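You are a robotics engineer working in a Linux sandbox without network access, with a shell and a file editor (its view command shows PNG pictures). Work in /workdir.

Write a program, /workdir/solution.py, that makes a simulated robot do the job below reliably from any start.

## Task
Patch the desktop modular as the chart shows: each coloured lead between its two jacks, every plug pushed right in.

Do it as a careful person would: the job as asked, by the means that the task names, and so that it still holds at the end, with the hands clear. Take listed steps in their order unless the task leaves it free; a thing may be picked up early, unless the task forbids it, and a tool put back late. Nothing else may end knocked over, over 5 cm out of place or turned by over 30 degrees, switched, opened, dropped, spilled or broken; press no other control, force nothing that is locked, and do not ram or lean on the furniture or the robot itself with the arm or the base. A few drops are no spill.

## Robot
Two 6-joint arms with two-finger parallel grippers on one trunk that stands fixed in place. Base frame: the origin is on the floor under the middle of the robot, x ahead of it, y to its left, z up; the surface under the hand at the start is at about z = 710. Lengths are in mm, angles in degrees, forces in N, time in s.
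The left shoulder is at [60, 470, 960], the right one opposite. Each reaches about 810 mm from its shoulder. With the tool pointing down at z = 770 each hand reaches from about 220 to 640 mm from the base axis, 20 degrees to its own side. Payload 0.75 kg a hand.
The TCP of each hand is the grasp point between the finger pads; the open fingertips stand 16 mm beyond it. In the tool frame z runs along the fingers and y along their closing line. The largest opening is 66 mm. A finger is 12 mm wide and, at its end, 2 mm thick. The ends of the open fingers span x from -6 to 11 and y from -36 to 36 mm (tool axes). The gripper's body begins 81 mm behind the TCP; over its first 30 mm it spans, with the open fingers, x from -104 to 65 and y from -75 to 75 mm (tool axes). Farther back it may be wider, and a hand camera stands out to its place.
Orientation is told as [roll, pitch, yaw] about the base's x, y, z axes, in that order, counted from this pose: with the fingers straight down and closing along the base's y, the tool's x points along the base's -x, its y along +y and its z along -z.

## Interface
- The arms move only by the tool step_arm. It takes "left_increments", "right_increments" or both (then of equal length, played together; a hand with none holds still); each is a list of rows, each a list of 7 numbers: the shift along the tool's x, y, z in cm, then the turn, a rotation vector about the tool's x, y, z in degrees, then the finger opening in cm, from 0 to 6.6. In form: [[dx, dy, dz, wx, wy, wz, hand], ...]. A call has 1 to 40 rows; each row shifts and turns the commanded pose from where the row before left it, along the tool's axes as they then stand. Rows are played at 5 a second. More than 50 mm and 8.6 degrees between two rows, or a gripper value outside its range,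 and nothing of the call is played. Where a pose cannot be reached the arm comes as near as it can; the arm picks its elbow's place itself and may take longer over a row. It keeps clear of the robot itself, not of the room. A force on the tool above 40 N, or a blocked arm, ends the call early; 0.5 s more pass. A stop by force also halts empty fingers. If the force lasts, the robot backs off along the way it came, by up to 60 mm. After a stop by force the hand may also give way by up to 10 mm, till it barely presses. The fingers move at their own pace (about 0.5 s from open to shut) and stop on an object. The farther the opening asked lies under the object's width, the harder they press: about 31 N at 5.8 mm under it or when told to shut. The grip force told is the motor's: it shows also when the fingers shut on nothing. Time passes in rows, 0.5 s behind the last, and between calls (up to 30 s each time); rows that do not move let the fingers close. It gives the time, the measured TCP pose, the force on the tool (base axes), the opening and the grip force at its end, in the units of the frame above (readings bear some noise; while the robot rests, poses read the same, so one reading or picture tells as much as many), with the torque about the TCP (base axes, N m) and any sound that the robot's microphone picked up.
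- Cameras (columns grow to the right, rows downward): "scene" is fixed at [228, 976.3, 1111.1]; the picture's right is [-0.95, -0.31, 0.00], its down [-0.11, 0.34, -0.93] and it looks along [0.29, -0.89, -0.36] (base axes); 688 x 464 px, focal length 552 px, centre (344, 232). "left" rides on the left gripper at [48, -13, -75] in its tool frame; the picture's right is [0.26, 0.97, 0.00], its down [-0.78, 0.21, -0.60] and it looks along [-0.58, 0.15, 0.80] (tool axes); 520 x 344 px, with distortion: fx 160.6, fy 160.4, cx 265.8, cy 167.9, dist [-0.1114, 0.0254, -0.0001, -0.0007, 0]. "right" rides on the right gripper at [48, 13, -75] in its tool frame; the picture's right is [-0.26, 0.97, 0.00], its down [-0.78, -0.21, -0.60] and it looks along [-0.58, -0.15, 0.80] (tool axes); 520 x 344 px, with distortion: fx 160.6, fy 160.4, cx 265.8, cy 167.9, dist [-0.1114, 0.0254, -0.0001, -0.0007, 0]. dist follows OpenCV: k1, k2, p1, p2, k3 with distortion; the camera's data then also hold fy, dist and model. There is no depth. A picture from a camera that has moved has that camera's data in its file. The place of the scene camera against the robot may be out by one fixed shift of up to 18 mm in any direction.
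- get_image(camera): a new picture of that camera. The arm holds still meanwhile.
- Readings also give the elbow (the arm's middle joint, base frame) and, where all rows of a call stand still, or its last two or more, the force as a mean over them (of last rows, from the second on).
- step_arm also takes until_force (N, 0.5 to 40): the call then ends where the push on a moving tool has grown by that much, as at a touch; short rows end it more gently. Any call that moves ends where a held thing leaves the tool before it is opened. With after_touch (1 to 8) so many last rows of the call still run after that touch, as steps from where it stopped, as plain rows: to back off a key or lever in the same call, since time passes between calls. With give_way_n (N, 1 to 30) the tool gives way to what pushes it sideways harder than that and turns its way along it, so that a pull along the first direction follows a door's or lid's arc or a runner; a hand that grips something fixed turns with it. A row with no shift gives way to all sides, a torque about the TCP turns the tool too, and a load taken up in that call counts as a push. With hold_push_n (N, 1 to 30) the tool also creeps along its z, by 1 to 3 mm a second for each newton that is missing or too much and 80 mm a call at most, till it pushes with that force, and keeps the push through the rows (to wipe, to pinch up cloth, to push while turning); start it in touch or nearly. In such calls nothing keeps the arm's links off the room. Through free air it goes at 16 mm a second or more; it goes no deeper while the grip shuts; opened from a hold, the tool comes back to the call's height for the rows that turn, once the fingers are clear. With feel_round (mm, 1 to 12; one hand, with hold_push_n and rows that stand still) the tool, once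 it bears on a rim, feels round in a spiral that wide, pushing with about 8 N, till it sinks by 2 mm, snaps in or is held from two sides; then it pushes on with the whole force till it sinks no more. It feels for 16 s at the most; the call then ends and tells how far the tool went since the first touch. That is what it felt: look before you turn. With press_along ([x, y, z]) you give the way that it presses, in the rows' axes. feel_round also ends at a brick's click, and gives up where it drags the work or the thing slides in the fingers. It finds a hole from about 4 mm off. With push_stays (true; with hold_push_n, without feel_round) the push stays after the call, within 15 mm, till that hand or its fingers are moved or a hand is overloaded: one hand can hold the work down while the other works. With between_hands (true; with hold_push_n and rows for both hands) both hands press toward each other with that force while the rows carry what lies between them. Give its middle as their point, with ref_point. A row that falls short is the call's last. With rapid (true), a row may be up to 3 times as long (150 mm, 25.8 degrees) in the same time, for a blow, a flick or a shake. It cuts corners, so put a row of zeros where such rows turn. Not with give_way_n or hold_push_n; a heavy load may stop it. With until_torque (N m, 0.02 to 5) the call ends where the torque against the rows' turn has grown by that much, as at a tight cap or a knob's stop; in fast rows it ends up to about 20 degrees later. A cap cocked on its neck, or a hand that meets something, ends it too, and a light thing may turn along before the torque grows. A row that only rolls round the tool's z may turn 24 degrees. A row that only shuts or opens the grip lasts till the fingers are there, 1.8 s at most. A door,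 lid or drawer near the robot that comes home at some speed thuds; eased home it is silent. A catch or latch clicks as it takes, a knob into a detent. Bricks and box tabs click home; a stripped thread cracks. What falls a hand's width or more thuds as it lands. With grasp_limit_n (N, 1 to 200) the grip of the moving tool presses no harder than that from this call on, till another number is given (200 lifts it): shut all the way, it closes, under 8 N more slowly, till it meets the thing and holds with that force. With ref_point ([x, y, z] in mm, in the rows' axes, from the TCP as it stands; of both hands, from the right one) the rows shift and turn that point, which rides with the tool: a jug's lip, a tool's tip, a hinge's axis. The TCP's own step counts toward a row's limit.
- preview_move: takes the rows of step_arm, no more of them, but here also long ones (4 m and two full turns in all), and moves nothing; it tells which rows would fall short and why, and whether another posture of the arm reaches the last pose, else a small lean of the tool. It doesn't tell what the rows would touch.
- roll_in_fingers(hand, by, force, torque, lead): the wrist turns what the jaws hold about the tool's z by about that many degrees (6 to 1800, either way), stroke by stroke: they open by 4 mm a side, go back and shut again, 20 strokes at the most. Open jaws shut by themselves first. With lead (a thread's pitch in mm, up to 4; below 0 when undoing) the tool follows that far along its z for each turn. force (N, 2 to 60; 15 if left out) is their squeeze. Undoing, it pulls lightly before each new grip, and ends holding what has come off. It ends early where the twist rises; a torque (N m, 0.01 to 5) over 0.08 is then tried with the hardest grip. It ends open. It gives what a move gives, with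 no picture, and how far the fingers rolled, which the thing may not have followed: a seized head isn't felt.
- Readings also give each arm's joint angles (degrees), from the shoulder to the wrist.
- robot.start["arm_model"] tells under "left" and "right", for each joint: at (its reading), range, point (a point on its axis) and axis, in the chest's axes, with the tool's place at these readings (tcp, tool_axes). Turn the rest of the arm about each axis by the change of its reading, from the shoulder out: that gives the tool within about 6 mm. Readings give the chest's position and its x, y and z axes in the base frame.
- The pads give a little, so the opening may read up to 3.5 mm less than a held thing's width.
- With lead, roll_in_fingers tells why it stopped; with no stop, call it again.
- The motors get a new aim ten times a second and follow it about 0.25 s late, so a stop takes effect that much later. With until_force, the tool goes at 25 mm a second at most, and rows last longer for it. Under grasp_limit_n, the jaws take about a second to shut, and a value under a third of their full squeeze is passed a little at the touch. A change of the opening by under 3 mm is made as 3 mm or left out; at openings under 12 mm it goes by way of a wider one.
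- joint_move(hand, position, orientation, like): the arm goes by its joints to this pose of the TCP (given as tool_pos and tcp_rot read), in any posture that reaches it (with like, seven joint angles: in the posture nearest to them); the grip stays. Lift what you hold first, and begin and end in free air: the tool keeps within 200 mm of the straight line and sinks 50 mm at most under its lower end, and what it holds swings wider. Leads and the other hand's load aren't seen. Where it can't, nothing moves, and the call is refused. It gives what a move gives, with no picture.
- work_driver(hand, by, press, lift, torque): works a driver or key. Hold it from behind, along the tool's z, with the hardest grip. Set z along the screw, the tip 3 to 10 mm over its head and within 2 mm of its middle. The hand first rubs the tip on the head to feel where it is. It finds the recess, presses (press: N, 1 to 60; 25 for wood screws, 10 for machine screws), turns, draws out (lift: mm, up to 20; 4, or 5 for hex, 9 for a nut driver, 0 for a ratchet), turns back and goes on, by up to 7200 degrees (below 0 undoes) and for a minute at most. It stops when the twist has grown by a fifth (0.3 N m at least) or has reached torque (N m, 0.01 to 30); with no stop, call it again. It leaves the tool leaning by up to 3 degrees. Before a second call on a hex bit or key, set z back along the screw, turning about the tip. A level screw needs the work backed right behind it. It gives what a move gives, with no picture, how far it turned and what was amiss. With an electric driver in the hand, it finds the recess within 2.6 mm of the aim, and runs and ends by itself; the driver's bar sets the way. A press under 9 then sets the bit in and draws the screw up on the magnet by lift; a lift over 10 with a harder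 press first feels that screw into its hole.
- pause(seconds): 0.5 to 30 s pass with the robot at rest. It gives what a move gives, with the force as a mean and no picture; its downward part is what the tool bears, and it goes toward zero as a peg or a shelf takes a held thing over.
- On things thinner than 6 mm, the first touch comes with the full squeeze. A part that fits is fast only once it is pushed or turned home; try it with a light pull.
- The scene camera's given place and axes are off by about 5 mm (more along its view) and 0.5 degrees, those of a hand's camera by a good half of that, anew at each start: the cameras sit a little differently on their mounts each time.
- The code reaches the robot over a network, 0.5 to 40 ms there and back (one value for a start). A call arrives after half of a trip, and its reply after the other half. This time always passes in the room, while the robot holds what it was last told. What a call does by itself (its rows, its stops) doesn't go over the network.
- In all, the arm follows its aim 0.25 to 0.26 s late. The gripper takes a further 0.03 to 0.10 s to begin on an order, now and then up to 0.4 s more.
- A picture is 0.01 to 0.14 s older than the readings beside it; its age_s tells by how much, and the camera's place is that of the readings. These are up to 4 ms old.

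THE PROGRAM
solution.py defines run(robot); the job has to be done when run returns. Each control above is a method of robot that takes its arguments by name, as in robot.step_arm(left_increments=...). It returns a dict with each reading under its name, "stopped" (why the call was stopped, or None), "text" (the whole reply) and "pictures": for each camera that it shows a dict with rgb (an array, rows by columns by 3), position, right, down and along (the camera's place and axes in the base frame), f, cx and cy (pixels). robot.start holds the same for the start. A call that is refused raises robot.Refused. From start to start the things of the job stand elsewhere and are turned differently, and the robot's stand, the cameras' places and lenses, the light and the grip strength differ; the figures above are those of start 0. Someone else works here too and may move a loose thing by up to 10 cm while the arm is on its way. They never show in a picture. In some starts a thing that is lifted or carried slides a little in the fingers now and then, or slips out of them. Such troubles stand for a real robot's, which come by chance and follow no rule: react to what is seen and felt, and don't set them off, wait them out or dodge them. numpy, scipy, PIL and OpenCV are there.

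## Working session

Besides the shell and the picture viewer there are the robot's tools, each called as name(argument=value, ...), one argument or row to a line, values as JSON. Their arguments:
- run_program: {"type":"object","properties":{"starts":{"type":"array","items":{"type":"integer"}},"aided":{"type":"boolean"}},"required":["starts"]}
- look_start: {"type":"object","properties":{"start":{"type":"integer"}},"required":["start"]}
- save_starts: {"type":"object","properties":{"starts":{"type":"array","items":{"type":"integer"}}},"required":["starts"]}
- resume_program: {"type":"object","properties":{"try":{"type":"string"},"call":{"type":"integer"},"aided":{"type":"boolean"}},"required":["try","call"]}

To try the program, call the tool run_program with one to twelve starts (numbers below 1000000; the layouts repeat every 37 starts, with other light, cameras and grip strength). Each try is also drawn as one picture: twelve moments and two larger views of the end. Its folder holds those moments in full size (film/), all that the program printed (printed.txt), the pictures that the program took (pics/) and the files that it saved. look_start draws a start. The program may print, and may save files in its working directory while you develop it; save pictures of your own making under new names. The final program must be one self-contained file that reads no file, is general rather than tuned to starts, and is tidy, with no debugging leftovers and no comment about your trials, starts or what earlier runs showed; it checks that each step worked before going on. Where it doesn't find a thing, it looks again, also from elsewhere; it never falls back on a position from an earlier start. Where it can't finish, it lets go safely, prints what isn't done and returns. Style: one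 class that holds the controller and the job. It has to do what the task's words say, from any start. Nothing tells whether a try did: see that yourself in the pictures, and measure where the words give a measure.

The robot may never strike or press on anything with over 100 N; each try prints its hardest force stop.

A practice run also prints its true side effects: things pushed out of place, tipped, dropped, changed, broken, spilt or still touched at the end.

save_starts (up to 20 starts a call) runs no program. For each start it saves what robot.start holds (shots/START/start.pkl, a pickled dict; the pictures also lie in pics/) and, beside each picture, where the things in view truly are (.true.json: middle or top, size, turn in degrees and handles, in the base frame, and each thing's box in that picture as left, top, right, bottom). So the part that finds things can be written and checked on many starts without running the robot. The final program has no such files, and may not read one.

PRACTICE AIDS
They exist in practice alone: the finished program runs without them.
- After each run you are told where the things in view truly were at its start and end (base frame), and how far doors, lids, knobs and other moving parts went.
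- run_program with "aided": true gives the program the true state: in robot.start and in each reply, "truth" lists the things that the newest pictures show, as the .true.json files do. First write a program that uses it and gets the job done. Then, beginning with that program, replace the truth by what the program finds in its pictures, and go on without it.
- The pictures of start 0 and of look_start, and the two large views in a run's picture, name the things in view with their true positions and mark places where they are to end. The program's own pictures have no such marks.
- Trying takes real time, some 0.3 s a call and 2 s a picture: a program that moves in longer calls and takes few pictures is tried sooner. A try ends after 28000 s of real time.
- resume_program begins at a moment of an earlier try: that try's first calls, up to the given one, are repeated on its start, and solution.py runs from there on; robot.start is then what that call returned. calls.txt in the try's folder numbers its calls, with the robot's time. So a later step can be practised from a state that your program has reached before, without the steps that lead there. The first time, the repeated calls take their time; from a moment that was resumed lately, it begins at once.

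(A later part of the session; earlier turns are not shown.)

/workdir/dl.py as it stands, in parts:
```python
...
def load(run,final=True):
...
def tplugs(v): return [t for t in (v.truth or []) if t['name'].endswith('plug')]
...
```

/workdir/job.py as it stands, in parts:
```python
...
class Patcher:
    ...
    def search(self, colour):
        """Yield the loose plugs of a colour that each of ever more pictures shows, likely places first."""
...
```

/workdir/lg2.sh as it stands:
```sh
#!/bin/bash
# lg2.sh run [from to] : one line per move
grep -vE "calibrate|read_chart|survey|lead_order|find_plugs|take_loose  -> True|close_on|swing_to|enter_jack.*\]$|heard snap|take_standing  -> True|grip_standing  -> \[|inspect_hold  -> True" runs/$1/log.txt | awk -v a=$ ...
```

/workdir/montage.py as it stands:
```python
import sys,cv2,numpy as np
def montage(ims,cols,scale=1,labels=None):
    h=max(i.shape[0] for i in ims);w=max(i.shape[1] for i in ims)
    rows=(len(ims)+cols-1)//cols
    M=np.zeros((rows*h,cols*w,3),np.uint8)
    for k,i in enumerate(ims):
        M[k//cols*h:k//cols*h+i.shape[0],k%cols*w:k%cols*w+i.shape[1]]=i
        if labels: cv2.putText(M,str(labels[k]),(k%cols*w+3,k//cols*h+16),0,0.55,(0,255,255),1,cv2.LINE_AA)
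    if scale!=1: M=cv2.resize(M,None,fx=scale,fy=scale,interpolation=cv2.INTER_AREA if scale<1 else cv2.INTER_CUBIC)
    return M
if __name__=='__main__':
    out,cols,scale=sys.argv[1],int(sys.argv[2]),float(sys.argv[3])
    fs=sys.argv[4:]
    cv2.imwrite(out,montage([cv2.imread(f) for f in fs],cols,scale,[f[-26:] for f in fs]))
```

run_program(
  starts=[17,18,0,2,23,8],
  aided=true,
)

```text
start 17: the program ran to its end; ended at 1525 s after 960 calls; force stops 2, the hardest at 40 N; side effects: none; picture: runs/028_start17/film.png
truly, at the start (base frame, mm): blue patch lead middle [309.0, 403.0, 713.0]; blue patch plug middle [462.0, 404.0, 717.0], turned -91.0 degrees; blue patch plug middle [445.0, 365.0, 717.0], turned -95.0 degrees; orange patch lead middle [388.0, 311.0, 713.0]; orange patch plug middle [534.0, 313.0, 717.0], turned -96.0 degrees; orange patch plug middle [535.0, 274.0, 717.0], turned -98.0 degrees; yellow patch lead middle [417.0, 221.0, 713.0]; yellow patch plug middle [565.0, 226.0, 717.0], turned -96.0 degrees; yellow patch plug middle [561.0, 186.0, 717.0], turned -96.0 degrees; purple patch lead middle [425.0, -277.0, 713.0]; purple patch plug middle [574.0, -274.0, 717.0], turned -97.0 degrees; purple patch plug middle [569.0, -314.0, 717.0], turned -97.0 degrees; green patch lead middle [381.0, -405.0, 713.0]; green patch plug middle [523.0, -364.0, 717.0], turned -82.0 degrees; green patch plug middle [529.0, -403.0, 717.0], turned -82.0 degrees; red patch lead middle [553.0, -409.0, 713.0]
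truly, at the end (base frame, mm): blue patch lead middle [296.0, 25.0, 692.0]; blue patch plug middle [408.0, -12.0, 755.0], turned -84.0 degrees; blue patch plug middle [256.0, 20.0, 465.0], turned 160.0 degrees; orange patch lead middle [419.0, -202.0, 761.0]; orange patch plug middle [393.0, -287.0, 722.0], turned 162.0 degrees; orange patch plug middle [408.0, -74.0, 755.0], turned -92.0 degrees; yellow patch lead middle [413.0, 66.0, 771.0]; yellow patch plug middle [492.0, 50.0, 754.0], turned 104.0 degrees; yellow patch plug middle [450.0, 112.0, 754.0], turned 70.0 degrees; purple patch lead middle [517.0, -101.0, 773.0]; purple patch plug middle [492.0, -198.0, 754.0], turned 104.0 degrees; purple patch plug middle [450.0, -136.0, 754.0], turned 66.0 degrees; green patch lead middle [571.0, -186.0, 739.0]; green patch plug middle [602.0, -23.0, 717.0], turned 175.0 degrees; green patch plug middle [492.0, -136.0, 754.0], turned -155.0 degrees; red patch lead middle [550.0, 0.0, 768.0]
dev cap
seated 6 moves 33 setbacks 37.5 real 2884

start 18: the program ran to its end; ended at 1382 s after 965 calls; force stops 0; side effects: none; picture: runs/028_start18/film.png
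truly, at the start (base frame, mm): blue patch lead middle [344.0, 399.0, 713.0]; blue patch plug middle [489.0, 431.0, 717.0], turned -85.0 degrees; blue patch plug middle [493.0, 391.0, 717.0], turned -85.0 degrees; orange patch lead middle [409.0, 337.0, 713.0]; orange patch plug middle [562.0, 347.0, 717.0], turned -88.0 degrees; orange patch plug middle [548.0, 302.0, 717.0], turned -98.0 degrees; yellow patch lead middle [434.0, 252.0, 713.0]; yellow patch plug middle [580.0, 275.0, 717.0], turned -91.0 degrees; yellow patch plug middle [582.0, 235.0, 717.0], turned -90.0 degrees; purple patch lead middle [506.0, -230.0, 713.0]; purple patch plug middle [656.0, -237.0, 717.0], turned -106.0 degrees; purple patch plug middle [645.0, -276.0, 717.0], turned -106.0 degrees; green patch lead middle [397.0, -351.0, 713.0]; green patch plug middle [541.0, -314.0, 717.0], turned -84.0 degrees; green patch plug middle [545.0, -354.0, 717.0], turned -84.0 degrees; red patch lead middle [478.0, -416.0, 713.0]
truly, at the end (base frame, mm): blue patch lead middle [343.0, 98.0, 756.0]; blue patch plug middle [418.0, 294.0, 723.0], turned -5.0 degrees; blue patch plug middle [369.0, 35.0, 755.0], turned 87.0 degrees; orange patch lead middle [388.0, 58.0, 795.0]; orange patch plug middle [369.0, -27.0, 754.0], turned 76.0 degrees; orange patch plug middle [412.0, 96.0, 767.0], turned -81.0 degrees; yellow patch lead middle [386.0, 85.0, 777.0]; yellow patch plug middle [454.0, 96.0, 754.0], turned 56.0 degrees; yellow patch plug middle [412.0, 159.0, 754.0], turned 63.0 degrees; purple patch lead middle [453.0, -74.0, 786.0]; purple patch plug middle [368.0, -89.0, 755.0], turned 178.0 degrees; purple patch plug middle [410.0, -151.0, 754.0], turned 107.0 degrees; green patch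 lead middle [375.0, -98.0, 801.0]; green patch plug middle [368.0, -151.0, 771.0], turned -174.0 degrees; green patch plug middle [452.0, -89.0, 754.0], turned -141.0 degrees; red patch lead middle [478.0, -416.0, 713.0]
dev cap
seated 7 moves 25 setbacks 27.0 real 3664

start 0: the program ran to its end; ended at 1481 s after 944 calls; force stops 1, the hardest at 40 N; side effects: none; picture: runs/028_start0/film.png
truly, at the start (base frame, mm): blue patch lead middle [465.0, 554.0, 713.0]; blue patch plug middle [608.0, 513.0, 717.0], turned -114.0 degrees; blue patch plug middle [591.0, 476.0, 717.0], turned -114.0 degrees; orange patch lead middle [545.0, 336.0, 713.0]; orange patch plug middle [674.0, 366.0, 717.0], turned -63.0 degrees; orange patch plug middle [692.0, 330.0, 717.0], turned -63.0 degrees; yellow patch lead middle [448.0, 278.0, 713.0]; yellow patch plug middle [580.0, 308.0, 717.0], turned -66.0 degrees; yellow patch plug middle [597.0, 272.0, 717.0], turned -65.0 degrees; purple patch lead middle [427.0, -234.0, 713.0]; purple patch plug middle [567.0, -187.0, 717.0], turned -79.0 degrees; purple patch plug middle [575.0, -226.0, 717.0], turned -79.0 degrees; green patch lead middle [550.0, -201.0, 715.0]; green patch plug middle [690.0, -226.0, 717.0], turned -101.0 degrees; red patch lead middle [461.0, -348.0, 713.0]; red patch plug middle [604.0, -385.0, 717.0], turned -112.0 degrees
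truly, at the end (base frame, mm): blue patch lead middle [333.0, 19.0, 771.0]; blue patch plug middle [354.0, 91.0, 754.0], turned 92.0 degrees; blue patch plug middle [393.0, 28.0, 755.0], turned -48.0 degrees; orange patch lead middle [469.0, 201.0, 775.0]; orange patch plug middle [445.0, 211.0, 770.0], turned -4.0 degrees; orange patch plug middle [618.0, 266.0, 717.0], turned -21.0 degrees; yellow patch lead middle [432.0, 159.0, 788.0]; yellow patch plug middle [441.0, 149.0, 754.0], turned 86.0 degrees; yellow patch plug middle [402.0, 214.0, 754.0], turned -95.0 degrees; purple patch lead middle [366.0, -40.0, 802.0]; purple patch plug middle [348.0, -32.0, 754.0], turned -72.0 degrees; purple patch plug middle [388.0, -96.0, 754.0], turned 95.0 degrees; green patch lead middle [386.0, 66.0, 810.0]; green patch plug middle [433.0, -36.0, 754.0], turned -1.0 degrees; green patch plug middle [360.0, 215.0, 754.0], turned -108.0 degrees; red patch lead middle [405.0, 126.0, 787.0]
Not patched: orange
seated 10 moves 32 setbacks 29.0 real 2876

start 2: the program ran to its end; ended at 1562 s after 1109 calls; force stops 0; side effects: none; picture: runs/028_start2/film.png
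truly, at the start (base frame, mm): blue patch lead middle [411.0, 411.0, 713.0]; blue patch plug middle [557.0, 439.0, 717.0], turned -87.0 degrees; blue patch plug middle [559.0, 399.0, 717.0], turned -87.0 degrees; orange patch lead middle [503.0, 234.0, 715.0]; orange patch plug middle [615.0, 321.0, 717.0], turned -67.0 degrees; orange patch plug middle [651.0, 284.0, 717.0], turned -64.0 degrees; yellow patch lead middle [519.0, 208.0, 716.0]; yellow patch plug middle [666.0, 216.0, 716.0], turned -93.0 degrees; yellow patch plug middle [665.0, 186.0, 716.0], turned -95.0 degrees; purple patch lead middle [433.0, -305.0, 713.0]; purple patch plug middle [580.0, -285.0, 717.0], turned -90.0 degrees; purple patch plug middle [580.0, -325.0, 717.0], turned -90.0 degrees; green patch lead middle [315.0, -422.0, 713.0]; green patch plug middle [454.0, -368.0, 717.0], turned -77.0 degrees; green patch plug middle [463.0, -407.0, 717.0], turned -76.0 degrees; red patch lead middle [498.0, -414.0, 713.0]
truly, at the end (base frame, mm): blue patch lead middle [364.0, -112.0, 800.0]; blue patch plug middle [412.0, -87.0, 764.0], turned 64.0 degrees; blue patch plug middle [366.0, -28.0, 756.0], turned 89.0 degrees; orange patch lead middle [361.0, -193.0, 769.0]; orange patch plug middle [461.0, -208.0, 754.0], turned -15.0 degrees; orange patch plug middle [370.0, -90.0, 754.0], turned -153.0 degrees; yellow patch lead middle [491.0, 97.0, 767.0]; yellow patch plug middle [446.0, 39.0, 754.0], turned 109.0 degrees; yellow patch plug middle [659.0, 131.0, 718.0], turned -72.0 degrees; purple patch lead middle [442.0, -124.0, 791.0]; purple patch plug middle [419.0, -211.0, 754.0], turned 105.0 degrees; purple patch plug middle [374.0, -152.0, 755.0], turned 16.0 degrees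; green patch lead middle [464.0, -48.0, 797.0]; green patch plug middle [445.0, -19.0, 777.0], turned -113.0 degrees; green patch plug middle [458.0, -146.0, 754.0], turned 56.0 degrees; red patch lead middle [410.0, -46.0, 781.0]
dev cap
seated 9 moves 28 setbacks 41.5 real 3876

start 23: the program ran to its end; ended at 1459 s after 948 calls; force stops 2, the hardest at 40 N; side effects: none; picture: runs/028_start23/film.png
truly, at the start (base frame, mm): blue patch lead middle [391.0, 408.0, 713.0]; blue patch plug middle [537.0, 387.0, 717.0], turned -106.0 degrees; blue patch plug middle [527.0, 348.0, 717.0], turned -106.0 degrees; orange patch lead middle [478.0, 324.0, 713.0]; orange patch plug middle [626.0, 317.0, 717.0], turned -100.0 degrees; orange patch plug middle [619.0, 277.0, 717.0], turned -100.0 degrees; yellow patch lead middle [374.0, 187.0, 713.0]; yellow patch plug middle [517.0, 225.0, 717.0], turned -83.0 degrees; yellow patch plug middle [522.0, 185.0, 717.0], turned -83.0 degrees; purple patch lead middle [498.0, -274.0, 734.0]; purple patch plug middle [641.0, -274.0, 717.0], turned -96.0 degrees; purple patch plug middle [637.0, -314.0, 717.0], turned -96.0 degrees; green patch lead middle [383.0, -349.0, 713.0]; green patch plug middle [531.0, -355.0, 717.0], turned -100.0 degrees; green patch plug middle [524.0, -394.0, 717.0], turned -100.0 degrees; red patch lead middle [512.0, -450.0, 713.0]
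truly, at the end (base frame, mm): blue patch lead middle [316.0, -106.0, 779.0]; blue patch plug middle [349.0, -38.0, 754.0], turned 112.0 degrees; blue patch plug middle [392.0, -99.0, 754.0], turned -72.0 degrees; orange patch lead middle [369.0, -170.0, 784.0]; orange patch plug middle [374.0, -332.0, 722.0], turned 163.0 degrees; orange patch plug middle [391.0, -38.0, 767.0], turned 110.0 degrees; yellow patch lead middle [411.0, 62.0, 772.0]; yellow patch plug middle [389.0, 86.0, 754.0], turned 81.0 degrees; yellow patch plug middle [432.0, 25.0, 754.0], turned 13.0 degrees; purple patch lead middle [369.0, -193.0, 768.0]; purple patch plug middle [394.0, -223.0, 754.0], turned 112.0 degrees; purple patch plug middle [351.0, -162.0, 754.0], turned 27.0 degrees; green patch lead middle [450.0, -28.0, 778.0]; green patch plug middle [348.0, 86.0, 754.0], turned -55.0 degrees; green patch plug middle [435.0, -161.0, 754.0], turned 38.0 degrees; red patch lead middle [367.0, -48.0, 806.0]
dev cap
seated 10 moves 29 setbacks 39.5 real 3641

start 8: the program ran to its end; ended at 1633 s after 1080 calls; force stops 14, the hardest at 40 N; side effects: ms case was pushed out of place; picture: runs/028_start8/film.png
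truly, at the start (base frame, mm): blue patch lead middle [556.0, 262.0, 714.0]; blue patch plug middle [701.0, 262.0, 717.0], turned -90.0 degrees; blue patch plug middle [701.0, 222.0, 717.0], turned -90.0 degrees; orange patch lead middle [450.0, 249.0, 713.0]; orange patch plug middle [597.0, 263.0, 717.0], turned -93.0 degrees; orange patch plug middle [596.0, 223.0, 717.0], turned -92.0 degrees; yellow patch lead middle [333.0, 176.0, 713.0]; yellow patch plug middle [481.0, 184.0, 717.0], turned -95.0 degrees; yellow patch plug middle [478.0, 144.0, 717.0], turned -95.0 degrees; purple patch lead middle [420.0, -365.0, 715.0]; purple patch plug middle [568.0, -343.0, 717.0], turned -88.0 degrees; purple patch plug middle [566.0, -382.0, 717.0], turned -87.0 degrees; green patch lead middle [316.0, -396.0, 714.0]; green patch plug middle [462.0, -415.0, 718.0], turned -107.0 degrees; green patch plug middle [452.0, -458.0, 717.0], turned -107.0 degrees; red patch lead middle [574.0, -439.0, 713.0]
truly, at the end (base frame, mm): blue patch lead middle [320.0, 247.0, 784.0]; blue patch plug middle [374.0, 268.0, 754.0], turned 4.0 degrees; orange patch lead middle [503.0, 403.0, 713.0]; orange patch plug middle [605.0, 302.0, 717.0], turned -140.0 degrees; orange patch plug middle [600.0, 287.0, 717.0], turned -136.0 degrees; yellow patch lead middle [418.0, 286.0, 782.0]; yellow patch plug middle [493.0, 323.0, 754.0], turned 49.0 degrees; yellow patch plug middle [477.0, 250.0, 754.0], turned -38.0 degrees; purple patch lead middle [277.0, 181.0, 826.0]; purple patch plug middle [285.0, 183.0, 754.0], turned 51.0 degrees; purple patch plug middle [268.0, 110.0, 754.0], turned 15.0 degrees; green patch lead middle [372.0, 248.0, 805.0]; green patch plug middle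 [342.0, 122.0, 754.0], turned -39.0 degrees; green patch plug middle [464.0, 353.0, 754.0], turned 79.0 degrees; red patch lead middle [429.0, -275.0, 724.0]; red patch plug middle [494.0, -132.0, 717.0], turned -172.0 degrees
dev cap
seated 7 moves 32 setbacks 43.0 real 3607
```

```bash
cd /workdir; cat > lg3.py <<'E'
import sys,re,subprocess
run=sys.argv[1]; a=sys.argv[2:4]
txt=subprocess.run(['./lg2.sh',run,*a],capture_output=True,text=True).stdout
for l in txt.split('\n'):
    if not l.strip(): continue
    l=re.sub(r' ring \d+ \[[^\]]*\];','',l); l=re.sub(r' STOP step_arm "OOR[^;]*;',' OOR;',l)
    l=re.sub(r' L \[[^\]]*\];','',l); l=re.sub(r' s [01]\.\d+\)+',')',l)
    l=re.sub(r'C\(\[(\S+) (\S+) \S+ \S+ \S+\] p (\S+) m (\S+) e (\S+)\)',lambda m:f'C {float(m[1]):.0f} {float(m[2]):.0f}'+('' if float(m[3])>0.5 and float(m[4])>0.55 and float(m[5])>0.6 else f' p{m[3]} m{m[4]} e{m[5]}'),l)
    l=re.sub(r'( T \[[^\]]*\];)+',lambda m:' T'+','.join(f'{float(z):.0f}' for z in re.findall(r'(\S+)\];',m[0]))+';',l)
    def sl(m):
        st=m[2].split(); tail=' '.join(x for x in st if x in('SNAP','ASTRAY')); st=[x for x in st if x not in('SNAP','ASTRAY')]
        if not st: return f' s{m[1]} -;'
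        return f' s{m[1]} {st[0].split(":")[0].split("~")[0]}>{st[-1]}{" "+tail if tail else ""};'
    l=re.sub(r' slide (\d+) ?([^;]*);',sl,l)
    l=re.sub(r'STOP step_arm "?FORCE[^;]*;','FORCE;',l); l=re.sub(r' q \[[^\]]*\]','',l); l=re.sub(r'M \(\d, \d\)','M',l); l=l.replace(' -> ',' ').replace('tilt ','').replace(', ',',')
    head=l.split(';')[0]
    bad=re.search(r'False|None|FORCE|ASTRAY|refind|clear_mouth|REFUSED|heard|inspect',l) or ('s37' in l and 'SNAP' not in l) or l.count(' M')>3
    if bad: print(l)
    else: print(re.sub(r'\s+',' ',head),'ok',len(re.findall(r'-?\d+',' '.join(re.findall(r' T([^;]*);',l)))),*re.findall(r'[:~](\d+) SNAP',l))
E
python3 lg3.py 028_start17
```

```text
70 yellow: left 45 ((-10,-3),[573 203 717] yaw -4) m 0.6),(0,1)) ok 1 6
107 yellow: left 33 ((0,0),[598 253 717] yaw 26) m 0.9),(1,0)) ok 1 10
143 purple: right 40 ((19,4),[562 -256 717] yaw -3) m -0.3),(5,1)) ok 2 11
186 purple:  right 33 ((0,0),[588 -291 717] yaw 338) m 0.9),(4,2)); C 33 -1; T-2; s7 4>4:1(1.0,-1.1); T-2,-1,-2,-3,-1,-2; enter_jack (4,2) None; C 34 -1; T-2; s7 3>3:1(1.7,-1.1); T-1,-6; s9 11>11:1(3.5,-1.6); s12 13>13:1(3.3,-1.2); s37 13>32:11 SNAP; M[] (-0.50,0.97);
268 orange: left 45 ((0,0),[540 330 717] yaw 356) m 1.3),(0,2)) ok 1
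299 orange: left 33 ((0,0),[583 256 717] yaw 34) m 0.8),(3,2)) ok 1 17
334 orange:  right 36 (0,2) m 1.3),(5,0)); M[] (-2.00,0.06); refind_panel [429.2 -30.2 744.3 2.5] True; grip_standing None; take_standing False;
344 orange:  right 36 (0,2) m 1.3),(5,0)); M[] (7.00,0.84); STOP step_arm 8 (right hand): FORCE 40 N; s4 23>16~-26(0.7,-1.2); take_standing False;
368 orange:  right 36 (0,2) m 1.3),(5,0)); M[] (7.50,0.77); STOP step_arm 8 (right hand): FORCE 40 N; s4 22>11~-22(3.7,2.2); take_standing False;
388 orange:  right 36 (0,2) m 1.2),(5,0)); M[] (15.50,0.61); s4 11>-1:-1(1.1,-0.3); guide miss [-0.8 -4.4 -3.5]; enter_jack (5,0) None; C 45 -4; guide miss [-6 9.3 1]; hover None; enter_jack (5,0) None; C 46 -4; guide miss [5.6 -4.4 1.7]; hover None; enter_jack (5,0) None; C 46 -5; lay_down ([426.7 -326 722.2]) None;
438 orange:  right 45 ((-19,-4),[417 -149 770] yaw 80) m -0.3),(2,2)); take_loose False;
456 orange:  right 45 ((-10,-3),[422 -177 748] yaw 263 pitch -17) m 0.1),(2,2)); take_loose False;
474 orange:  right 25 ((0,-3),[422 -172 751] yaw 257) m -0.4),(2,1)); take_loose False;
494 green:  right 45 ((10,0),[523 -387 717] yaw 12) m 1.0),(4,0)); C 46 3; T-2; s7 7>11:1(1.8,0.7); s12 12>12:1(1.5,0.3); s37 13>24:17(0.5,-0.4); M[] (6.50,0.61);
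535 green: right 54 (4,0) m 1.3),(4,0)) ok 0 6
559 green:  right -15 ((0,-3),[505 -164 753] yaw 263 pitch 8) m -2.8),None); take_loose False;
565 green:  None;
620 red: right 45 ((0,0),[674 -323 717] yaw 352) m 1.2),(3,0)) ok 3 17
675 red:  None;
685 blue:  left 45 ((0,0),[467 418 717] yaw 1) m 1.4),(2,2)); C 45 1; T-6; s7 10>10:1(-0.3,1.8); s12 15>15:1(-0.0,2.0); s37 19>34~20(1.0,-0.0); M[] (8.00,0.07);
725 blue:  right 36 (2,2) m 1.6),(2,2)); M[] (-5.00,0.11); refind_panel [429.2 -30.2 744.3 2.5] True; grip_standing None;
732 blue:  right 33 ((0,0),[316 -17 725] yaw 178 pitch -20) m 0.6),(2,2)); C 34 1; T-2; clear_mouth None; T-2; s7 2>2:1(1.0,-1.0); T-2,-4; s9 7>12:2(5.3,-0.8); s12 9>9:-1(4.9,-0.6); enter_jack (2,2) None; C 34 0; T-1; clear_mouth None; T-3; s7 6>8:2(2.5,-0.7); s12 11>14:4(2.6,-0.8); s37 14>30~20 SNAP; M[] (0.50,0.75);
812 blue:  right 15 ((-10,0),[421 5 752] yaw 147 pitch 4) m -0.9),(5,2)); take_loose False;
820 blue:  right 33 ((0,0),[415 17 767] yaw 121 pitch -1) m 0.8),(3,1)); take_loose False;
828 blue:  right 25 ((-19,-1),[418 10 762] yaw 141 pitch 15) m -0.9),(1,1)); take_loose False;
836 blue:  right 15 ((-10,0),[417 12 766] yaw 140 pitch 16) m -0.5),(5,2)); take_loose False;
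844 blue:  right 15 ((-10,0),[420 5 753] yaw 145 pitch 6) m -1.7),(5,2)); take_loose False;
858 blue:  right 15 ((-10,0),[420 5 753] yaw 146 pitch 6) m -2.1),(5,2)); take_loose False; M[] (25.50,0.08); M[] (25.50,0.01); M[] (11.00,0.00); M[] (15.50,0.00); M[] (17.50,-0.01); M[] (2.00,-0.01); M[] (22.50,0.68); M[] (-5.00,0.00); M[] (-3.00,0.65); M[] (3.00,0.37); M[] (24.50,0.08); M[] (23.00,0.23); M[] (12.00,0.72); M[] (0.00,0.92); M[] (-2.00,0.80); M[] (-1.00,0.95); M[] (-5.00,0.00); M[] (25.50,0.00); M[] (-5.00,0.00); M[] (-5.00,0.00); M[] (-5.00,-0.00); M[] (-5.00,0.79); M[] (-2.50,0.70); M[] (-2.50,0.01); M[] (25.00,0.02); M[] (0.00,0.87); M[] (-5.00,0.00); M[] (4.50,-0.00); M[] (13.00,0.00); M[] (11.00,0.00); M[] (-5.00,0.00); M[] (2.50,0.81); M[] (-1.50,0.00); M[] (11.00,-0.04); M[] (-5.00,0.00); M[] (25.00,-0.01); M[] (10.00,0.00); M[] (-5.00,0.00); M[] (-2.00,0.62); M[] (-5.00,0.70); M[] (-4.50,0.00); M[] (25.50,0.01); M[] (-2.00,0.94); M[] (4.00,0.04); M[] (1.00,0.02); M[] (10.00,0.03); M[] (1.00,0.03); inspect None;
916 blue:  right 15 ((-19,-1),[417 13 766] yaw 139 pitch 17) m -0.6),(5,2)); take_loose False;
924 blue:  right 15 ((-19,-1),[419 9 757] yaw 140 pitch 12) m -1.6),(5,2)); take_loose False;
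932 blue:  right 15 ((-10,0),[420 5 753] yaw 147 pitch 5) m -2.5),(5,2)); take_loose False;
946 blue:  right 15 ((-10,0),[420 5 753] yaw 146 pitch 5) m -2.9),(5,2)); take_loose False;
960 blue:  ok 0
```

```bash
cd /workdir; sed -i "s|    head=l.split(';')\[0\]|    l=re.sub(r'( M\\\\[[^;]*;){6,}',' M...;',l); l=l.replace('M[] ','M')\n    head=l.split(';')[0]|" lg3.py; for s in 18 0; do echo "--- $s"; python3 lg3.py 028_start$s; done
```

```text
--- 18
56 yellow: left 45 ((-10,-3),[586 239 717] yaw 1) m 0.2),(0,1)) ok 1 17
97 yellow:  left 33 ((0,0),[582 272 717] yaw 28) m 0.6),(1,0)); C 39 0; C 39 0; T-2; s7 5>8:2(1.6,0.7); s12 9>13:7(2.0,1.2); s37 13>23:18(2.5,0.9); M[(761,1)] (0.00,0.86);
137 yellow: left 36 (1,0) m 1.5),(1,0)) ok 0 11
154 purple: right 40 ((0,0),[655 -270 717] yaw 345) m 1.2),(5,1)) ok 1 10
192 purple: right 40 ((0,0),[648 -216 717] yaw 13) m 1.0),(4,2)) ok 3 9
236 orange: left 45 ((0,0),[563 351 717] yaw 2) m 1.3),(0,0)) ok 1
267 orange:  left 33 ((0,0),[601 264 717] yaw 22) m 0.8),(1,1)); C 34 0; T-2; s7 4>4:1(1.3,0.0); T-2,-4; s9 7>8:2(-0.7,-0.1); enter_jack (1,1) None; C 38 1; T-3; s7 7>7:1(1.2,-0.2); s12 9>14:4(0.8,-0.1); M[(768,1)] (13.00,0.58);
315 orange: left 36 (0,0) m 1.4),(3,2)) ok 1 14
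351 orange:  right 36 (1,1) m 1.5),(5,0)); M[(767,2)] (11.50,0.24); refind_panel [417.7 5.7 743.5 0.3] True; grip_standing None; take_standing False;
358 orange:  right 36 (1,1) m 1.4),(5,0)); M[(767,1)] (12.50,0.41); refind_panel [417.7 5.7 743.5 0.3] True; grip_standing None; take_standing False;
364 orange:  right 15 ((-19,-1),[407 67 784] yaw 138 pitch 27) m -0.5),(5,0)); take_loose False;
384 orange:  left 33 ((0,0),[393 71 764] yaw 281 pitch -1) m 1.2),(2,1)); guide miss [-0.7 -4.5 -9.4]; take_loose False;
400 orange:  left 40 ((0,0),[393 69 766] yaw 282 pitch -14) m 1.5),(2,2)); guide miss [-0.4 4.1 -6.2]; take_loose False;
420 orange:  left 45 ((10,0),[394 67 768] yaw 282 pitch -3) m 1.2),(2,2)); take_loose False;
445 green:  right 45 ((0,0),[555 -349 717] yaw 8) m 1.3),(4,0)); C 46 1; T-2,-2,-2,-2,-2,-2,-2; enter_jack (4,0) None; C 44 -1 p0.66 m0.46 e0.71; T-1,0,-4; s8 8>8:1(2.9,-0.1); s12 10>14:4(2.2,-0.0); s37 14>29:9 SNAP; M[(754,1)] (-0.50,0.68);
532 green:  right 25 ((0,0),[544 -282 717] yaw 287) m 0.7),(0,2)); C 33 -1; C 34 -0; T-3; s7 3>3:4(1.5,0.5); T-3,-3,-3,-3,-3,-3; enter_jack (0,2) None; C 31 -1; T-1,-2,-1,-2,-2,-2,-2; enter_jack (0,2) None; C 26 -1; T-2; clear_mouth None; T-1,-2,-2,-2,-2,-2,-2; enter_jack (0,2) None; inspect_hold False; lay_down ([443.5 -335 717.9]) None;
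675 green: right 45 ((0,0),[447 -235 717] yaw 83) m 1.4),(5,2)) ok 1
706 green: right 46 (5,2) m 1.6),(2,1)) ok 1
733 green: right 54 (2,1) m 1.5),(5,2)) ok 2
769 green: right 36 (5,2) m 1.5),(5,0)) ok 1
799 green: right 54 (5,0) m 1.3),(5,2)) ok 1
829 green:  right 36 (5,2) m 1.5),(5,0)); M[(767,0)] (13.00,0.68); s4 16>0:-1(1.3,-0.3); T-1,-2,-0,-0,-1,-0,-1; enter_jack (5,0) None; C 29 -1 p0.48 m0.75 e0.80; T-3; s7 9>9:1(1.1,-0.3); s12 11>14:4(0.6,0.4); M[(770,1)] (16.00,0.75);
894 green: right 36 (5,0) m 1.2),(5,2)) ok 1
925 blue: left 45 ((0,0),[494 395 717] yaw 6) m 1.4),(2,2)) ok 2 13
965 blue:  ok 0
--- 0
65 yellow: left 33 ((0,0),[579 305 717] yaw 24) m 0.8),(1,0)) ok 1 5
99 yellow:  left 25 ((0,0),[585 298 717] yaw 12) m 0.8),(0,1)); C 30 1; T-2; s7 6>9:1(1.0,0.2); s12 11>12:2(1.6,0.5); s37 14>19~21(2.0,0.6); M[(766,0)] (10.50,0.87);
141 yellow: left 36 (0,1) m 1.6),(0,1)) ok 0 14
160 purple: right 45 ((0,0),[572 -227 717] yaw 12) m 1.2),(5,1)) ok 1 9
194 purple:  right 33 ((10,3),[559 -174 717] yaw 344) m 0.2),(4,2)); take_loose False;
207 purple:  right 33 ((27,5),[558 -169 717] yaw 345) m -1.3),(4,2)); take_loose False;
222 purple:  right 33 ((27,5),[558 -167 717] yaw 348) m -1.8),(4,2)); take_loose False;
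236 purple:  right 25 ((0,0),[558 -165 717] yaw 348) m 0.2),(5,2)); take_loose False;
249 purple:  right 15 ((0,0),[562 -160 717] yaw -4) m 0.2),(5,2)); take_loose False;
261 purple:  right 25 ((10,0),[562 -160 717] yaw -5) m 0.1),(5,2)); take_loose False;
275 purple:  right 15 ((10,0),[566 -152 717] yaw 1) m -0.1),(5,2)); STOP step_arm 1 (right hand): FORCE 40 N; take_loose False;
290 purple: right 33 ((10,0),[571 -149 717] yaw 3) m -0.3),(4,2)) ok 1 17
330 orange: left 40 ((0,0),[673 363 717] yaw 26) m 1.3),(0,0)) ok 1
360 orange:  None;
368 blue: left 45 ((0,0),[608 509 717] yaw 335) m 1.4),(2,2)) ok 1 12
408 blue: left 33 ((0,-3),[509 352 717] yaw 43) m 0.4),(3,1)) ok 1 9
448 red: right 45 ((0,0),[602 -388 717] yaw 337) m 1.4),(3,0)) ok 1 9
484 red: right 25 ((0,0),[529 -273 717] yaw 286) m 0.8),(5,0)) ok 3
527 red:  right 36 (5,0) m 1.2),(1,2)); M(19.50,0.81); s4 9>-1:-3(0.6,-0.2); T1,-1; s7 3>6:3(-3.0,-1.1); enter_jack (1,2) None; C 43 2; T-5; s7 9>9:1(-0.1,-1.2); s12 11>12:3(0.1,-1.3); s37 13>30~11 SNAP; M(0.00,0.78);
576 green: right 33 ((0,0),[592 -130 717] yaw 11) m 0.8),(4,0)) ok 1 18
638 green:  right 25 ((10,0),[376 -278 717] yaw 273) m 0.4),(5,0)); C 27 -1; refind_panel [392.4 57.5 744.2 -2.9] True; T-2; s7 5>8:2(1.8,-0.5); s12 10>12:3(2.0,-1.0); M[(772,1)] (18.50,0.75);
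683 green:  left 54 (5,0) m 0.3),(0,2)); M[(772,2)] (-5.00,0.71); refind_panel [392.4 57.5 744.2 -2.9] True; grip_standing None; take_standing False;
692 green:  left 54 (5,0) m -0.1),(0,2)); M[(772,2)] (0.00,0.66); s4 30>-3:-7(2.4,-0.2); T-3; s7 7>11:1(-0.9,1.1); s12 15>15:1(-0.0,0.7); s37 17>19~21(3.8,0.8); M(25.50,0.02);
733 green:  left 46 (0,2) m 1.5),(0,2)); M(15.50,0.03); refind_panel [392.4 57.5 744.2 -2.9] True; grip_standing None;
739 green:  left 25 ((10,3),[362 -12 759] yaw 282) m 0.0),(0,2)); take_loose False;
749 green:  left -15 ((-10,0),[294 169 717] yaw 48) m -2.4),None); C -6 -2 p0.83 m0.50 e0.73; inspect_hold False; take_loose False; lay_down ([298.4 159.1 777.7]) None;
794 green:  left -15 ((-10,0),[294 159 717] yaw 53) m -2.9),None); C -7 -2 p0.86 m0.54 e0.82; inspect_hold False; take_loose False; lay_down ([295.3 152.9 776.8]) None;
811 green:  left -15 ((-10,0),[297 162 717] yaw 50) m -3.3),None); C -6 -3 p0.83 m0.47 e0.75; inspect_hold False; take_loose False; lay_down ([299.1 154.1 776.3]) None; M...; inspect None;
838 green:  left 25 ((19,1),[291 160 717] yaw 57) m -0.5),(0,2)); C 25 1; T-1; clear_mouth None; T-2; s7 7>11:1(1.2,-0.4); s12 14>14:1(0.9,0.0); s37 17>32:22 SNAP; M[(754,1)] (-1.00,0.89);
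887 orange:  None; M...; inspect None;
896 orange:  None; M...; inspect None;
929 orange:  None; M...; OOR; M[(754,1)] (3.50,0.47); M[(754,1)] (0.00,0.79); M(2.00,0.77); M[(754,1)] (-1.50,0.73); inspect None;
```

View /workdir/runs/028_start17/film.png

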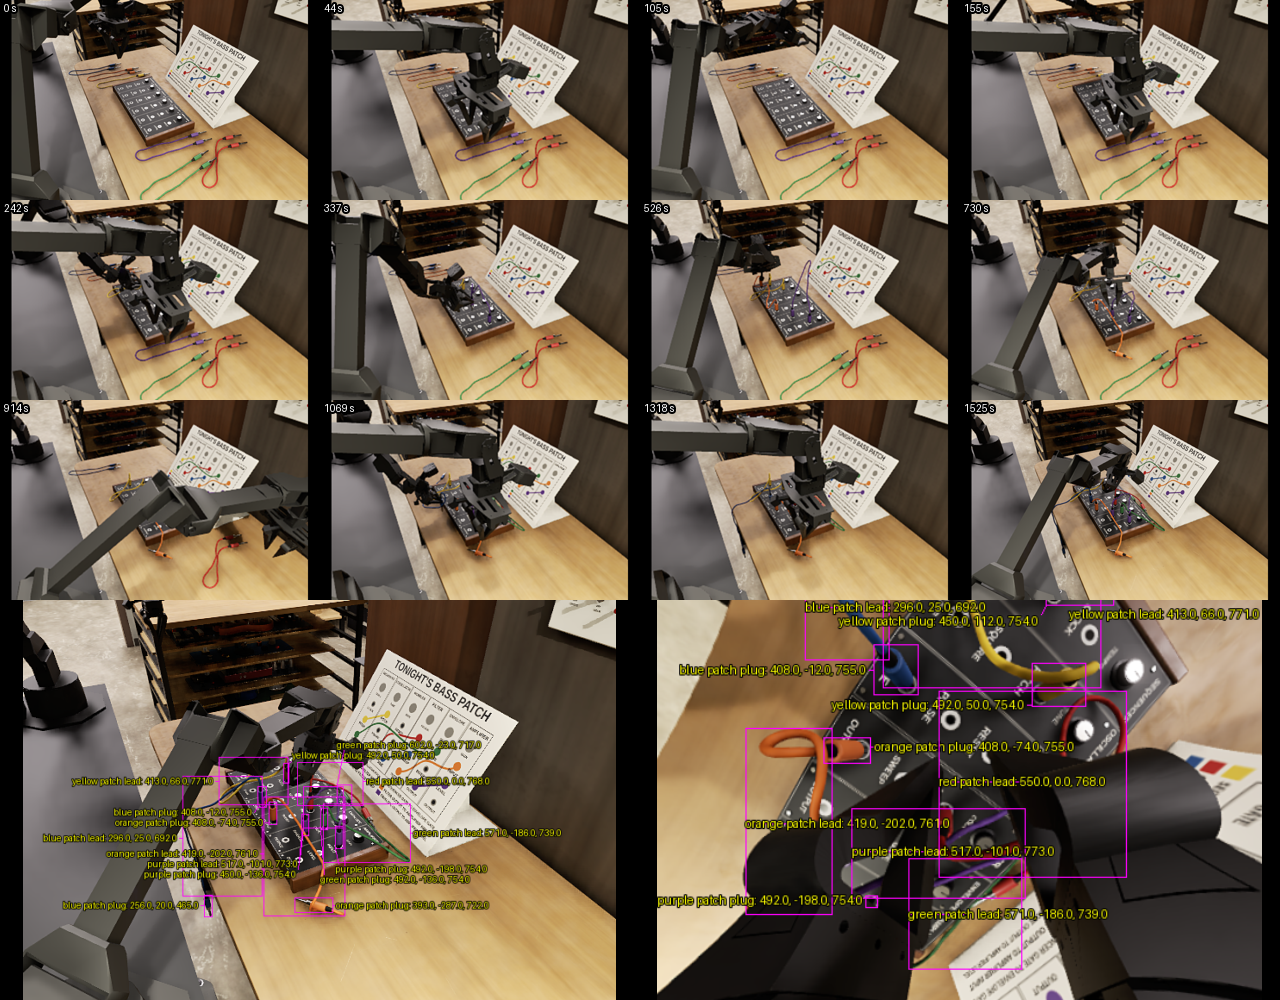

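```bash
cd /workdir; for s in 2 23 8; do echo "--- $s"; python3 lg3.py 028_start$s | sed -E 's/\(-?[0-9.]+,-?[0-9.]+\);/;/g; s/ s(7|8|9|12) [^;]*;//g; s/refind_panel \[([0-9]+)\.?[0-9]* (-?[0-9]+)\.?[0-9]* [0-9.]+ ([-0-9.]+)\]/RP \1 \2 \3/g; s/grip_standing None; take_standing False/nogrip/; s/enter_jack \(.,.\) None/noenter/g; s/ m (-?[0-9.]+)\),/ m\1 >/'; done
```

```text
--- 2
56 yellow: left 45 ((0,0),[666 228 718] yaw -2) m1.2 >(1,0)) ok 1 12
94 yellow:  None;
98 purple: right 45 ((10,0),[588 -275 718] yaw 2) m0.4 >(5,1)) ok 3 7
144 purple:  right 25 ((0,0),[585 -314 718] yaw 331) m0.8 >(4,2)); C 30 -0; T-2; s37 13>19~8 ASTRAY; C 32 0; T-1; clear_mouth None; T-2,-2,-2,-3; s37 15>20:10 ASTRAY; M[(765,1)] ;
219 purple:  right 36 (4,2) m1.6 >(4,2)); M[(765,1)] ; s4 19>0:-1; T0; clear_mouth None; T-3; s37 17>29:12 SNAP; M[(755,1)] ;
265 green:  right 45 ((0,0),[473 -398 718] yaw 16) m1.4 >(4,0)); C 45 2; T-3; T-3,-3,-3,-3,-7; s10 11>11:1; s37 14>23~12 ASTRAY; M[(764,1)] ;
318 green:  right 54 (4,0) m1.5 >(4,0)); M[(764,1)] ; RP 415 -49 4.4 True; grip_standing None;
325 green: right 54 (4,0) m1.4 >(4,0)) ok 0 17
343 green:  right 25 ((19,4),[521 -287 718] yaw 327) m-1.0 >(0,2)); C 32 0; C 32 -0; T-4; T-5,-5,-4,-4,-5,-5; noenter; C 32 0; T-5; T-5,-5,-5,-5,-5,-6; noenter; C 31 0; T-6; clear_mouth None; T-6; T-6,-5,-5,-5,-6,-6; noenter; C 30 -1; lay_down ([424.1 -389.4 715.9]) None;
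488 green: right 40 ((0,0),[421 -385 718] yaw 348) m1.3 >(3,1)) ok 1
519 green: right 36 (3,1) m1.6 >(5,2)) ok 3
552 green: right 36 (5,2) m1.6 >(3,1)) ok 4
589 green:  left 36 (3,1) m1.5 >(2,0)); M[(768,1)] ; s4 15>-21~-15; T-0,-0,-0,-0,-0,-0,-0; noenter; inspect_hold False; lay_down ([457.8 -9.6 840.6]) None;
639 green:  left 40 ((0,0),[434 -37 800] yaw 268 pitch 16) m1.5 >(3,2)); take_loose False;
653 orange:  left 25 ((0,0),[585 271 718] yaw 59) m0.6 >(0,0)); take_loose False;
666 orange:  left 25 ((-10,0),[588 268 718] yaw 56) m0.4 >(0,0)); take_loose False;
678 orange:  left 25 ((0,0),[588 269 718] yaw 55) m0.2 >(0,0)); C 28 -1; RP 415 -49 4.4 True; T-3; M[(773,1)] ;
715 orange:  left 25 ((-19,-1),[621 227 718] yaw 53) m-0.5 >(3,2)); C 30 -1; T-2; s37 11>12~20; M[(773,1)] ;
757 orange: right 36 (3,2) m1.6 >(3,2)) ok 0 15
778 orange: right 36 (0,0) m1.4 >(5,0)) ok 2 10
814 red: right 45 ((0,0),[645 -362 718] yaw 351) m1.2 >(5,2)) ok 1
843 red:  right 25 ((0,0),[592 -333 718] yaw 316) m0.3 >(1,2)); C 25 -1; hover None; noenter; inspect_hold False; lay_down ([580.8 -378.8 717.1]) None;
876 red:  right 40 ((0,0),[578 -385 718] yaw 321) m1.0 >(3,0)); C 31 1; C 30 2; T-2; T-5; noenter; C 31 2; T-2; T-2,-8; s37 15>30:6 SNAP; M[(755,0)] ;
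938 red: right 36 (5,2) m1.5 >(1,2)) ok 1 9
971 blue: OOR ok 1 15
1011 blue:  left 33 ((0,0),[448 232 718] yaw 70) m0.8 >(0,1)); C 46 0; C 47 -1; T-2; noenter; inspect_hold False; lay_down ([414.6 246 718.5]) None;
1048 blue:  left 45 ((0,0),[406 252 718] yaw 41) m1.2 >(3,1)); C 50 -0; T5,4,-1; noenter; C 50 -1; T-3; s37 13>22~20; M[(764,1)] ;
1109 blue:  ok 0
--- 23
53 purple: right 25 ((0,0),[646 -269 716] yaw -4) m0.8 >(5,1)) ok 1 8
91 purple: right 33 ((0,0),[598 -290 716] yaw 346) m0.8 >(4,2)) ok 1 12
148 yellow: left 45 ((0,0),[515 231 716] yaw 7) m1.4 >(0,1)) ok 3 13
194 yellow: left 33 ((-10,0),[524 182 716] yaw 18) m0.4 >(1,0)) ok 1 6
230 green:  right 45 ((0,0),[528 -391 716] yaw 351) m1.4 >(4,0)); C 46 -0; T-3; s37 18>29~22; M[(757,1)] ;
269 green:  right 54 (4,0) m1.4 >(4,0)); M[(757,1)] ; s37 26>27~24; M[(758,1)] ;
293 green:  right 33 ((0,0),[582 -319 716] yaw 341) m0.8 >(0,2)); C 41 5; C 40 5; T-3; guide miss [-0.1 -3.6 -7.4]; noenter; C 41 5; T-4; s37 13>22~21; M[(765,1)] ;
352 green: left 54 (0,2) m1.6 >(0,2)) ok 0 16
371 green:  right 54 (4,0) m1.4 >(4,0)); M[(758,0)] ; s4 28>23~-26; take_standing False;
391 green: right 54 (4,0) m1.4 >(4,0)) ok 0 9
407 red:  right 45 ((0,0),[645 -370 716] yaw 25) m1.1 >(3,0)); C 46 1; T4,-1; noenter; C 43 1; T-3; s37 17>31:9 SNAP; M;
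459 red: right 33 ((0,0),[638 -340 716] yaw 308) m0.7 >(1,2)) ok 3 9
505 orange: left 45 ((0,0),[622 326 716] yaw -11) m1.0 >(0,0)) ok 1
536 orange:  left 33 ((19,4),[358 113 749] yaw 182 pitch -6) m-0.7 >(3,2)); take_loose False;
554 orange:  left 33 ((-10,-3),[533 186 716] yaw 28) m0.1 >(3,2)); STOP step_arm 6 (left hand): FORCE 40 N; guide miss [-0.2 20.2 -24]; take_loose False;
568 orange:  left 25 ((-10,-3),[532 185 716] yaw 29) m0.0 >(2,1)); C 28 0; T1,1,-2; noenter; C 30 1; T1,-0,1,1,1,-4; M[(767,0)] ;
639 orange:  left 46 (0,0) m1.4 >(3,2)); M[(767,1)] ; s4 17>-3:-4; T-3; s37 9>9~22; M[(779,89)] ;
678 orange:  right 54 (3,2) m1.6 >(3,2)); M[(780,88)] ; RP 394 -66 1.2 True; grip_standing None;
685 orange:  None;
689 blue: left 45 ((0,0),[533 394 716] yaw 345) m1.3 >(2,2)) ok 1 11
729 blue:  left 15 ((-19,-1),[487 177 716] yaw 42) m-1.2 >(0,0)); C 26 -4; inspect_hold False; take_loose False; lay_down ([448.7 233.7 715.2]) None;
754 blue:  left 33 ((-10,0),[441 235 716] yaw 51) m0.3 >(3,1)); C 38 3; T-1,0,-4; s37 12>15~21; M[(769,1)] ;
805 blue:  right 36 (3,1) m1.5 >(3,1)); M[(769,1)] ; s37 13>29:16 SNAP; M...; inspect None;
830 orange:  right 45 ((-10,-3),[358 -81 750] yaw 76) m0.1 >(3,2)); STOP step_arm 2 (right hand): FORCE 40 N; guide miss [-4.8 -2.5 -14.9]; take_loose False;
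844 orange:  right -15 ((0,0),[352 -101 749] yaw 168 pitch 2) m-2.5 >None); take_loose False;
850 orange:  right 25 ((0,0),[375 -98 750] yaw 335 pitch -1) m0.4 >(5,0)); take_loose False;
867 orange:  right 45 ((0,-3),[370 -86 750] yaw 82) m0.3 >(3,2)); C 49 4 p0.69 m0.74 e0.54; T-5; clear_mouth None; T-4; s37 13>24~9 ASTRAY; C 11 1; hover None; noenter; inspect_hold False; lay_down ([422.1 -329.6 713.9]) None;
925 orange:  right 15 ((0,0),[359 -326 716] yaw 254) m-0.1 >(5,0)); C 24 -6; inspect_hold False; take_loose False; lay_down ([422.7 -328.4 716.3]) None;
948 orange:  ok 0
--- 8
88 purple: right 45 ((0,0),[559 -395 715] yaw 4) m1.3 >(5,1)) ok 4 9
141 purple:  right 33 ((27,5),[570 -347 715] yaw 350) m-1.2 >(4,2)); C 53 3 p0.96 m0.55 e0.69; C 33 2; T-2,-1,-1,-1,-1,-1,-1; noenter; C 28 2; T-1,-3; s37 14>32:10 SNAP; M[(754,1)] ;
217 yellow: left 45 ((0,0),[484 174 715] yaw -6) m1.4 >(0,1)) ok 2 11
259 yellow:  left 33 ((-10,0),[493 123 715] yaw 9) m0.4 >(1,0)); C 33 -1; T-1,-1,1,0,2,2,0; noenter; C 33 1; T-1,0,-0,0,-2; s37 12>30~17 SNAP; M[(754,1)] ;
350 green:  right 3 ((27,5),[470 -345 715] yaw 333) m-2.8 >None); take_loose False;
365 green: right 40 ((10,3),[466 -340 729] yaw 342 pitch -19) m-0.0 >(4,0)) ok 1 11
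405 green:  right 33 ((0,0),[451 -453 715] yaw 297) m0.9 >(0,2)); C 41 2; C 41 2; T-2; T-1,-1,-2,-2,-4; s37 13>22~22; M[(765,0)] ;
469 green: left 36 (0,2) m1.6 >(0,2)) ok 0 9
490 blue:  left 45 ((0,0),[708 247 715] yaw -1) m1.1 >(0,0)); C 47 -11; lay_down ([512.4 225.8 721.9]) None;
514 blue: left 40 ((0,0),[523 248 715] yaw 17) m1.3 >(2,2)) ok 3 16
566 blue:  left 15 ((-19,-1),[472 176 715] yaw 66) m-0.9 >(0,0)); C 24 -2; inspect_hold False; take_loose False; lay_down ([472.8 183.7 715.3]) None;
591 blue:  left 33 ((-10,-3),[481 182 715] yaw 47) m0.1 >(3,1)); C 39 -2; C 34 -3; T-1,-2; noenter; C 42 -3; T-1,-2,-2,-1,-1,-2,-1; noenter; C 39 -3; hover None; noenter; C 42 -3; lay_down ([434.8 180.4 713.3]) None;
668 blue: left 40 ((0,0),[434 176 715] yaw 6) m1.3 >(1,2)) ok 1
698 blue: right 36 (1,2) m1.6 >(3,2)) ok 2
730 blue:  right 36 (3,2) m1.6 >(1,1)); M[(770,1)] ; M[(770,1)] ; nogrip;
746 blue:  right 36 (3,2) m1.5 >(1,1)); M[(767,1)] ; s4 15>1:-2; STOP step_arm 5 (right hand): the arm was blocked (hand on something outside); the commanded pose is now the measured one; guide miss [-18.5 30.5 9.9]; hover None; noenter; STOP step_arm 21 (right hand): FORCE 40 N; STOP step_arm 6 (right hand): FORCE 40 N; STOP step_arm 6 (right hand): FORCE 40 N; travel right [67 52 53 166 -45 21] to [66 50 52 166 -43 23] False; STOP step_arm 14 (right hand): FORCE 40 N; STOP step_arm 4 (right hand): FORCE 40 N; STOP step_arm 3 (right hand): FORCE 40 N; travel right [78 51 57 -10 45 -146] to [66 50 52 -14 43 -157] False; STOP step_arm 4 (right hand): FORCE 40 N; STOP step_arm 4 (right hand): FORCE 40 N; STOP step_arm 4 (right hand): FORCE 40 N; travel right [79 45 62 -12 46 -142] to [59 50 52 14 43 157] False; STOP step_arm 4 (right hand): FORCE 40 N; STOP step_arm 4 (right hand): FORCE 40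 N; STOP step_arm 4 (right hand): FORCE 40 N; travel right [79 43 65 -13 46 -139] to [59 50 52 -166 -43 -23] False; inspect_hold False; lay_down ([219.6 151 861.4]) None;
796 blue:  None;
858 orange:  left 40 ((0,0),[607 282 722] yaw 300 pitch 4) m1.6 >(0,0)); guide miss [-2 -4.6 -1.3]; take_loose False;
870 orange:  left 45 ((0,0),[607 274 716] yaw 312) m1.4 >(0,0)); STOP step_arm 6 (left hand): FORCE 40 N; guide miss [1 1.6 -17]; take_loose False;
880 orange:  left 45 ((10,0),[607 282 727] yaw 299 pitch 2) m1.4 >(0,0)); guide miss [-5.5 -5.2 -5.9]; take_loose False;
891 orange:  left 33 ((0,0),[611 289 715] yaw 309) m1.1 >(0,0)); STOP step_arm 3 (left hand): FORCE 40 N; guide miss [23.5 5.5 -18.4]; take_loose False;
901 orange:  left 45 ((-10,0),[606 274 741] yaw 313 pitch -3) m1.4 >(0,0)); take_loose False;
909 orange:  left 40 ((-10,0),[605 272 743] yaw 311 pitch -1) m1.4 >(0,0)); take_loose False;
917 orange:  left 33 ((-10,0),[605 272 743] yaw 311) m1.2 >(0,0)); take_loose False;
925 orange:  left 45 ((0,0),[611 290 715] yaw 308) m1.0 >(0,0)); take_loose False;
931 orange:  left 40 ((0,0),[606 273 715] yaw 311) m0.9 >(0,0)); take_loose False;
937 red:  right 45 ((0,0),[709 -494 715] yaw 332) m1.0 >(5,0)); guide miss [2.6 -7.3 3.9]; take_loose False;
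949 red:  right 40 ((0,3),[708 -494 715] yaw 333) m1.0 >(5,0)); C 42 2; RP 421 -116 1.9 False; T-4; M;
991 red:  right -15 ((0,0),[403 -349 715] yaw 269) m-2.3 >None); C -16 -0; lay_down ([414.7 -457.7 713.2]) None;
1019 red:  right 40 ((0,0),[421 -334 715] yaw 52) m1.3 >(3,0)); C 41 -0; RP 421 -116 1.9 False; T-4; s37 19>37~18; M;
1070 red:  right 54 (3,0) m1.3 >(3,0)); M; RP 421 -116 1.9 False; grip_standing None;
1080 red:  ok 0
```

```bash
cd /workdir
cat > t_tr.py <<'E'
import sys
from dl import *
b,V=load(sys.argv[1]); c=sys.argv[2]; lo,hi=(int(x) for x in sys.argv[3:5]); last=None
for v in V:
    if lo<=v.n<=hi:
        T=[(*(int(x) for x in t['centre']),int(t['yaw']),int(t.get('tilt',0))) for t in tplugs(v) if t['name'].startswith(c)]
        if T!=last: print(v.n,v.hand[0],v.tag[:6],T)
        last=T
E
python3 t_tr.py 028_start17 green 0 620; echo; python3 t_tr.py 028_start17 red 560 690; echo;  python3 t_tr.py 028_start0 orange 300 370; echo; python3 t_tr.py 028_start2 yellow 40 100
```

```text
5 l calibr [(523, -364, 717, -82, 90), (529, -403, 717, -82, 91)]
511 r check_ [(524, -362, 717, -83, 90), (531, -405, 778, -83, 91)]
515 r enter_ [(607, -14, 718, 166, 83), (490, -140, 804, -149, 1)]
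534 r  [(607, -14, 717, 177, 90), (493, -136, 762, -144, 1)]
540 r grip_s [(603, -23, 717, 174, 90), (492, -136, 762, -144, 1)]
558 r  [(603, -23, 717, 174, 90), (492, -136, 754, -156, 1)]

561 r find_p []
612 l find_p [(682, -346, 717, -102, 90)]
618 l find_p []
620 l find_p [(682, -346, 717, -102, 90)]
639 r check_ [(681, -348, 776, -102, 90)]
642 r enter_ [(489, -75, 807, 78, 2)]
674 r  [(492, -74, 754, 74, 0)]
681 r find_p []
683 r find_p [(492, -74, 754, 74, 0)]
688 l find_p []

305 r check_ [(674, 366, 717, -63, 90), (692, 330, 717, -64, 90)]
345 l check_ [(674, 366, 770, -62, 90), (694, 330, 717, -61, 90)]
349 l enter_ [(443, 213, 805, -12, 4), (615, 266, 717, -26, 90)]
359 l  [(444, 211, 771, -12, 1), (617, 266, 717, -21, 89)]

40 r calibr [(666, 216, 716, -93, 90), (665, 186, 716, -95, 90)]
71 l check_ [(666, 215, 774, -93, 90), (668, 186, 717, -89, 90)]
74 l enter_ [(446, 40, 805, 111, 2), (666, 142, 718, -54, 82)]
93 l  [(446, 39, 754, 111, 0), (668, 139, 718, -61, 85)]
```

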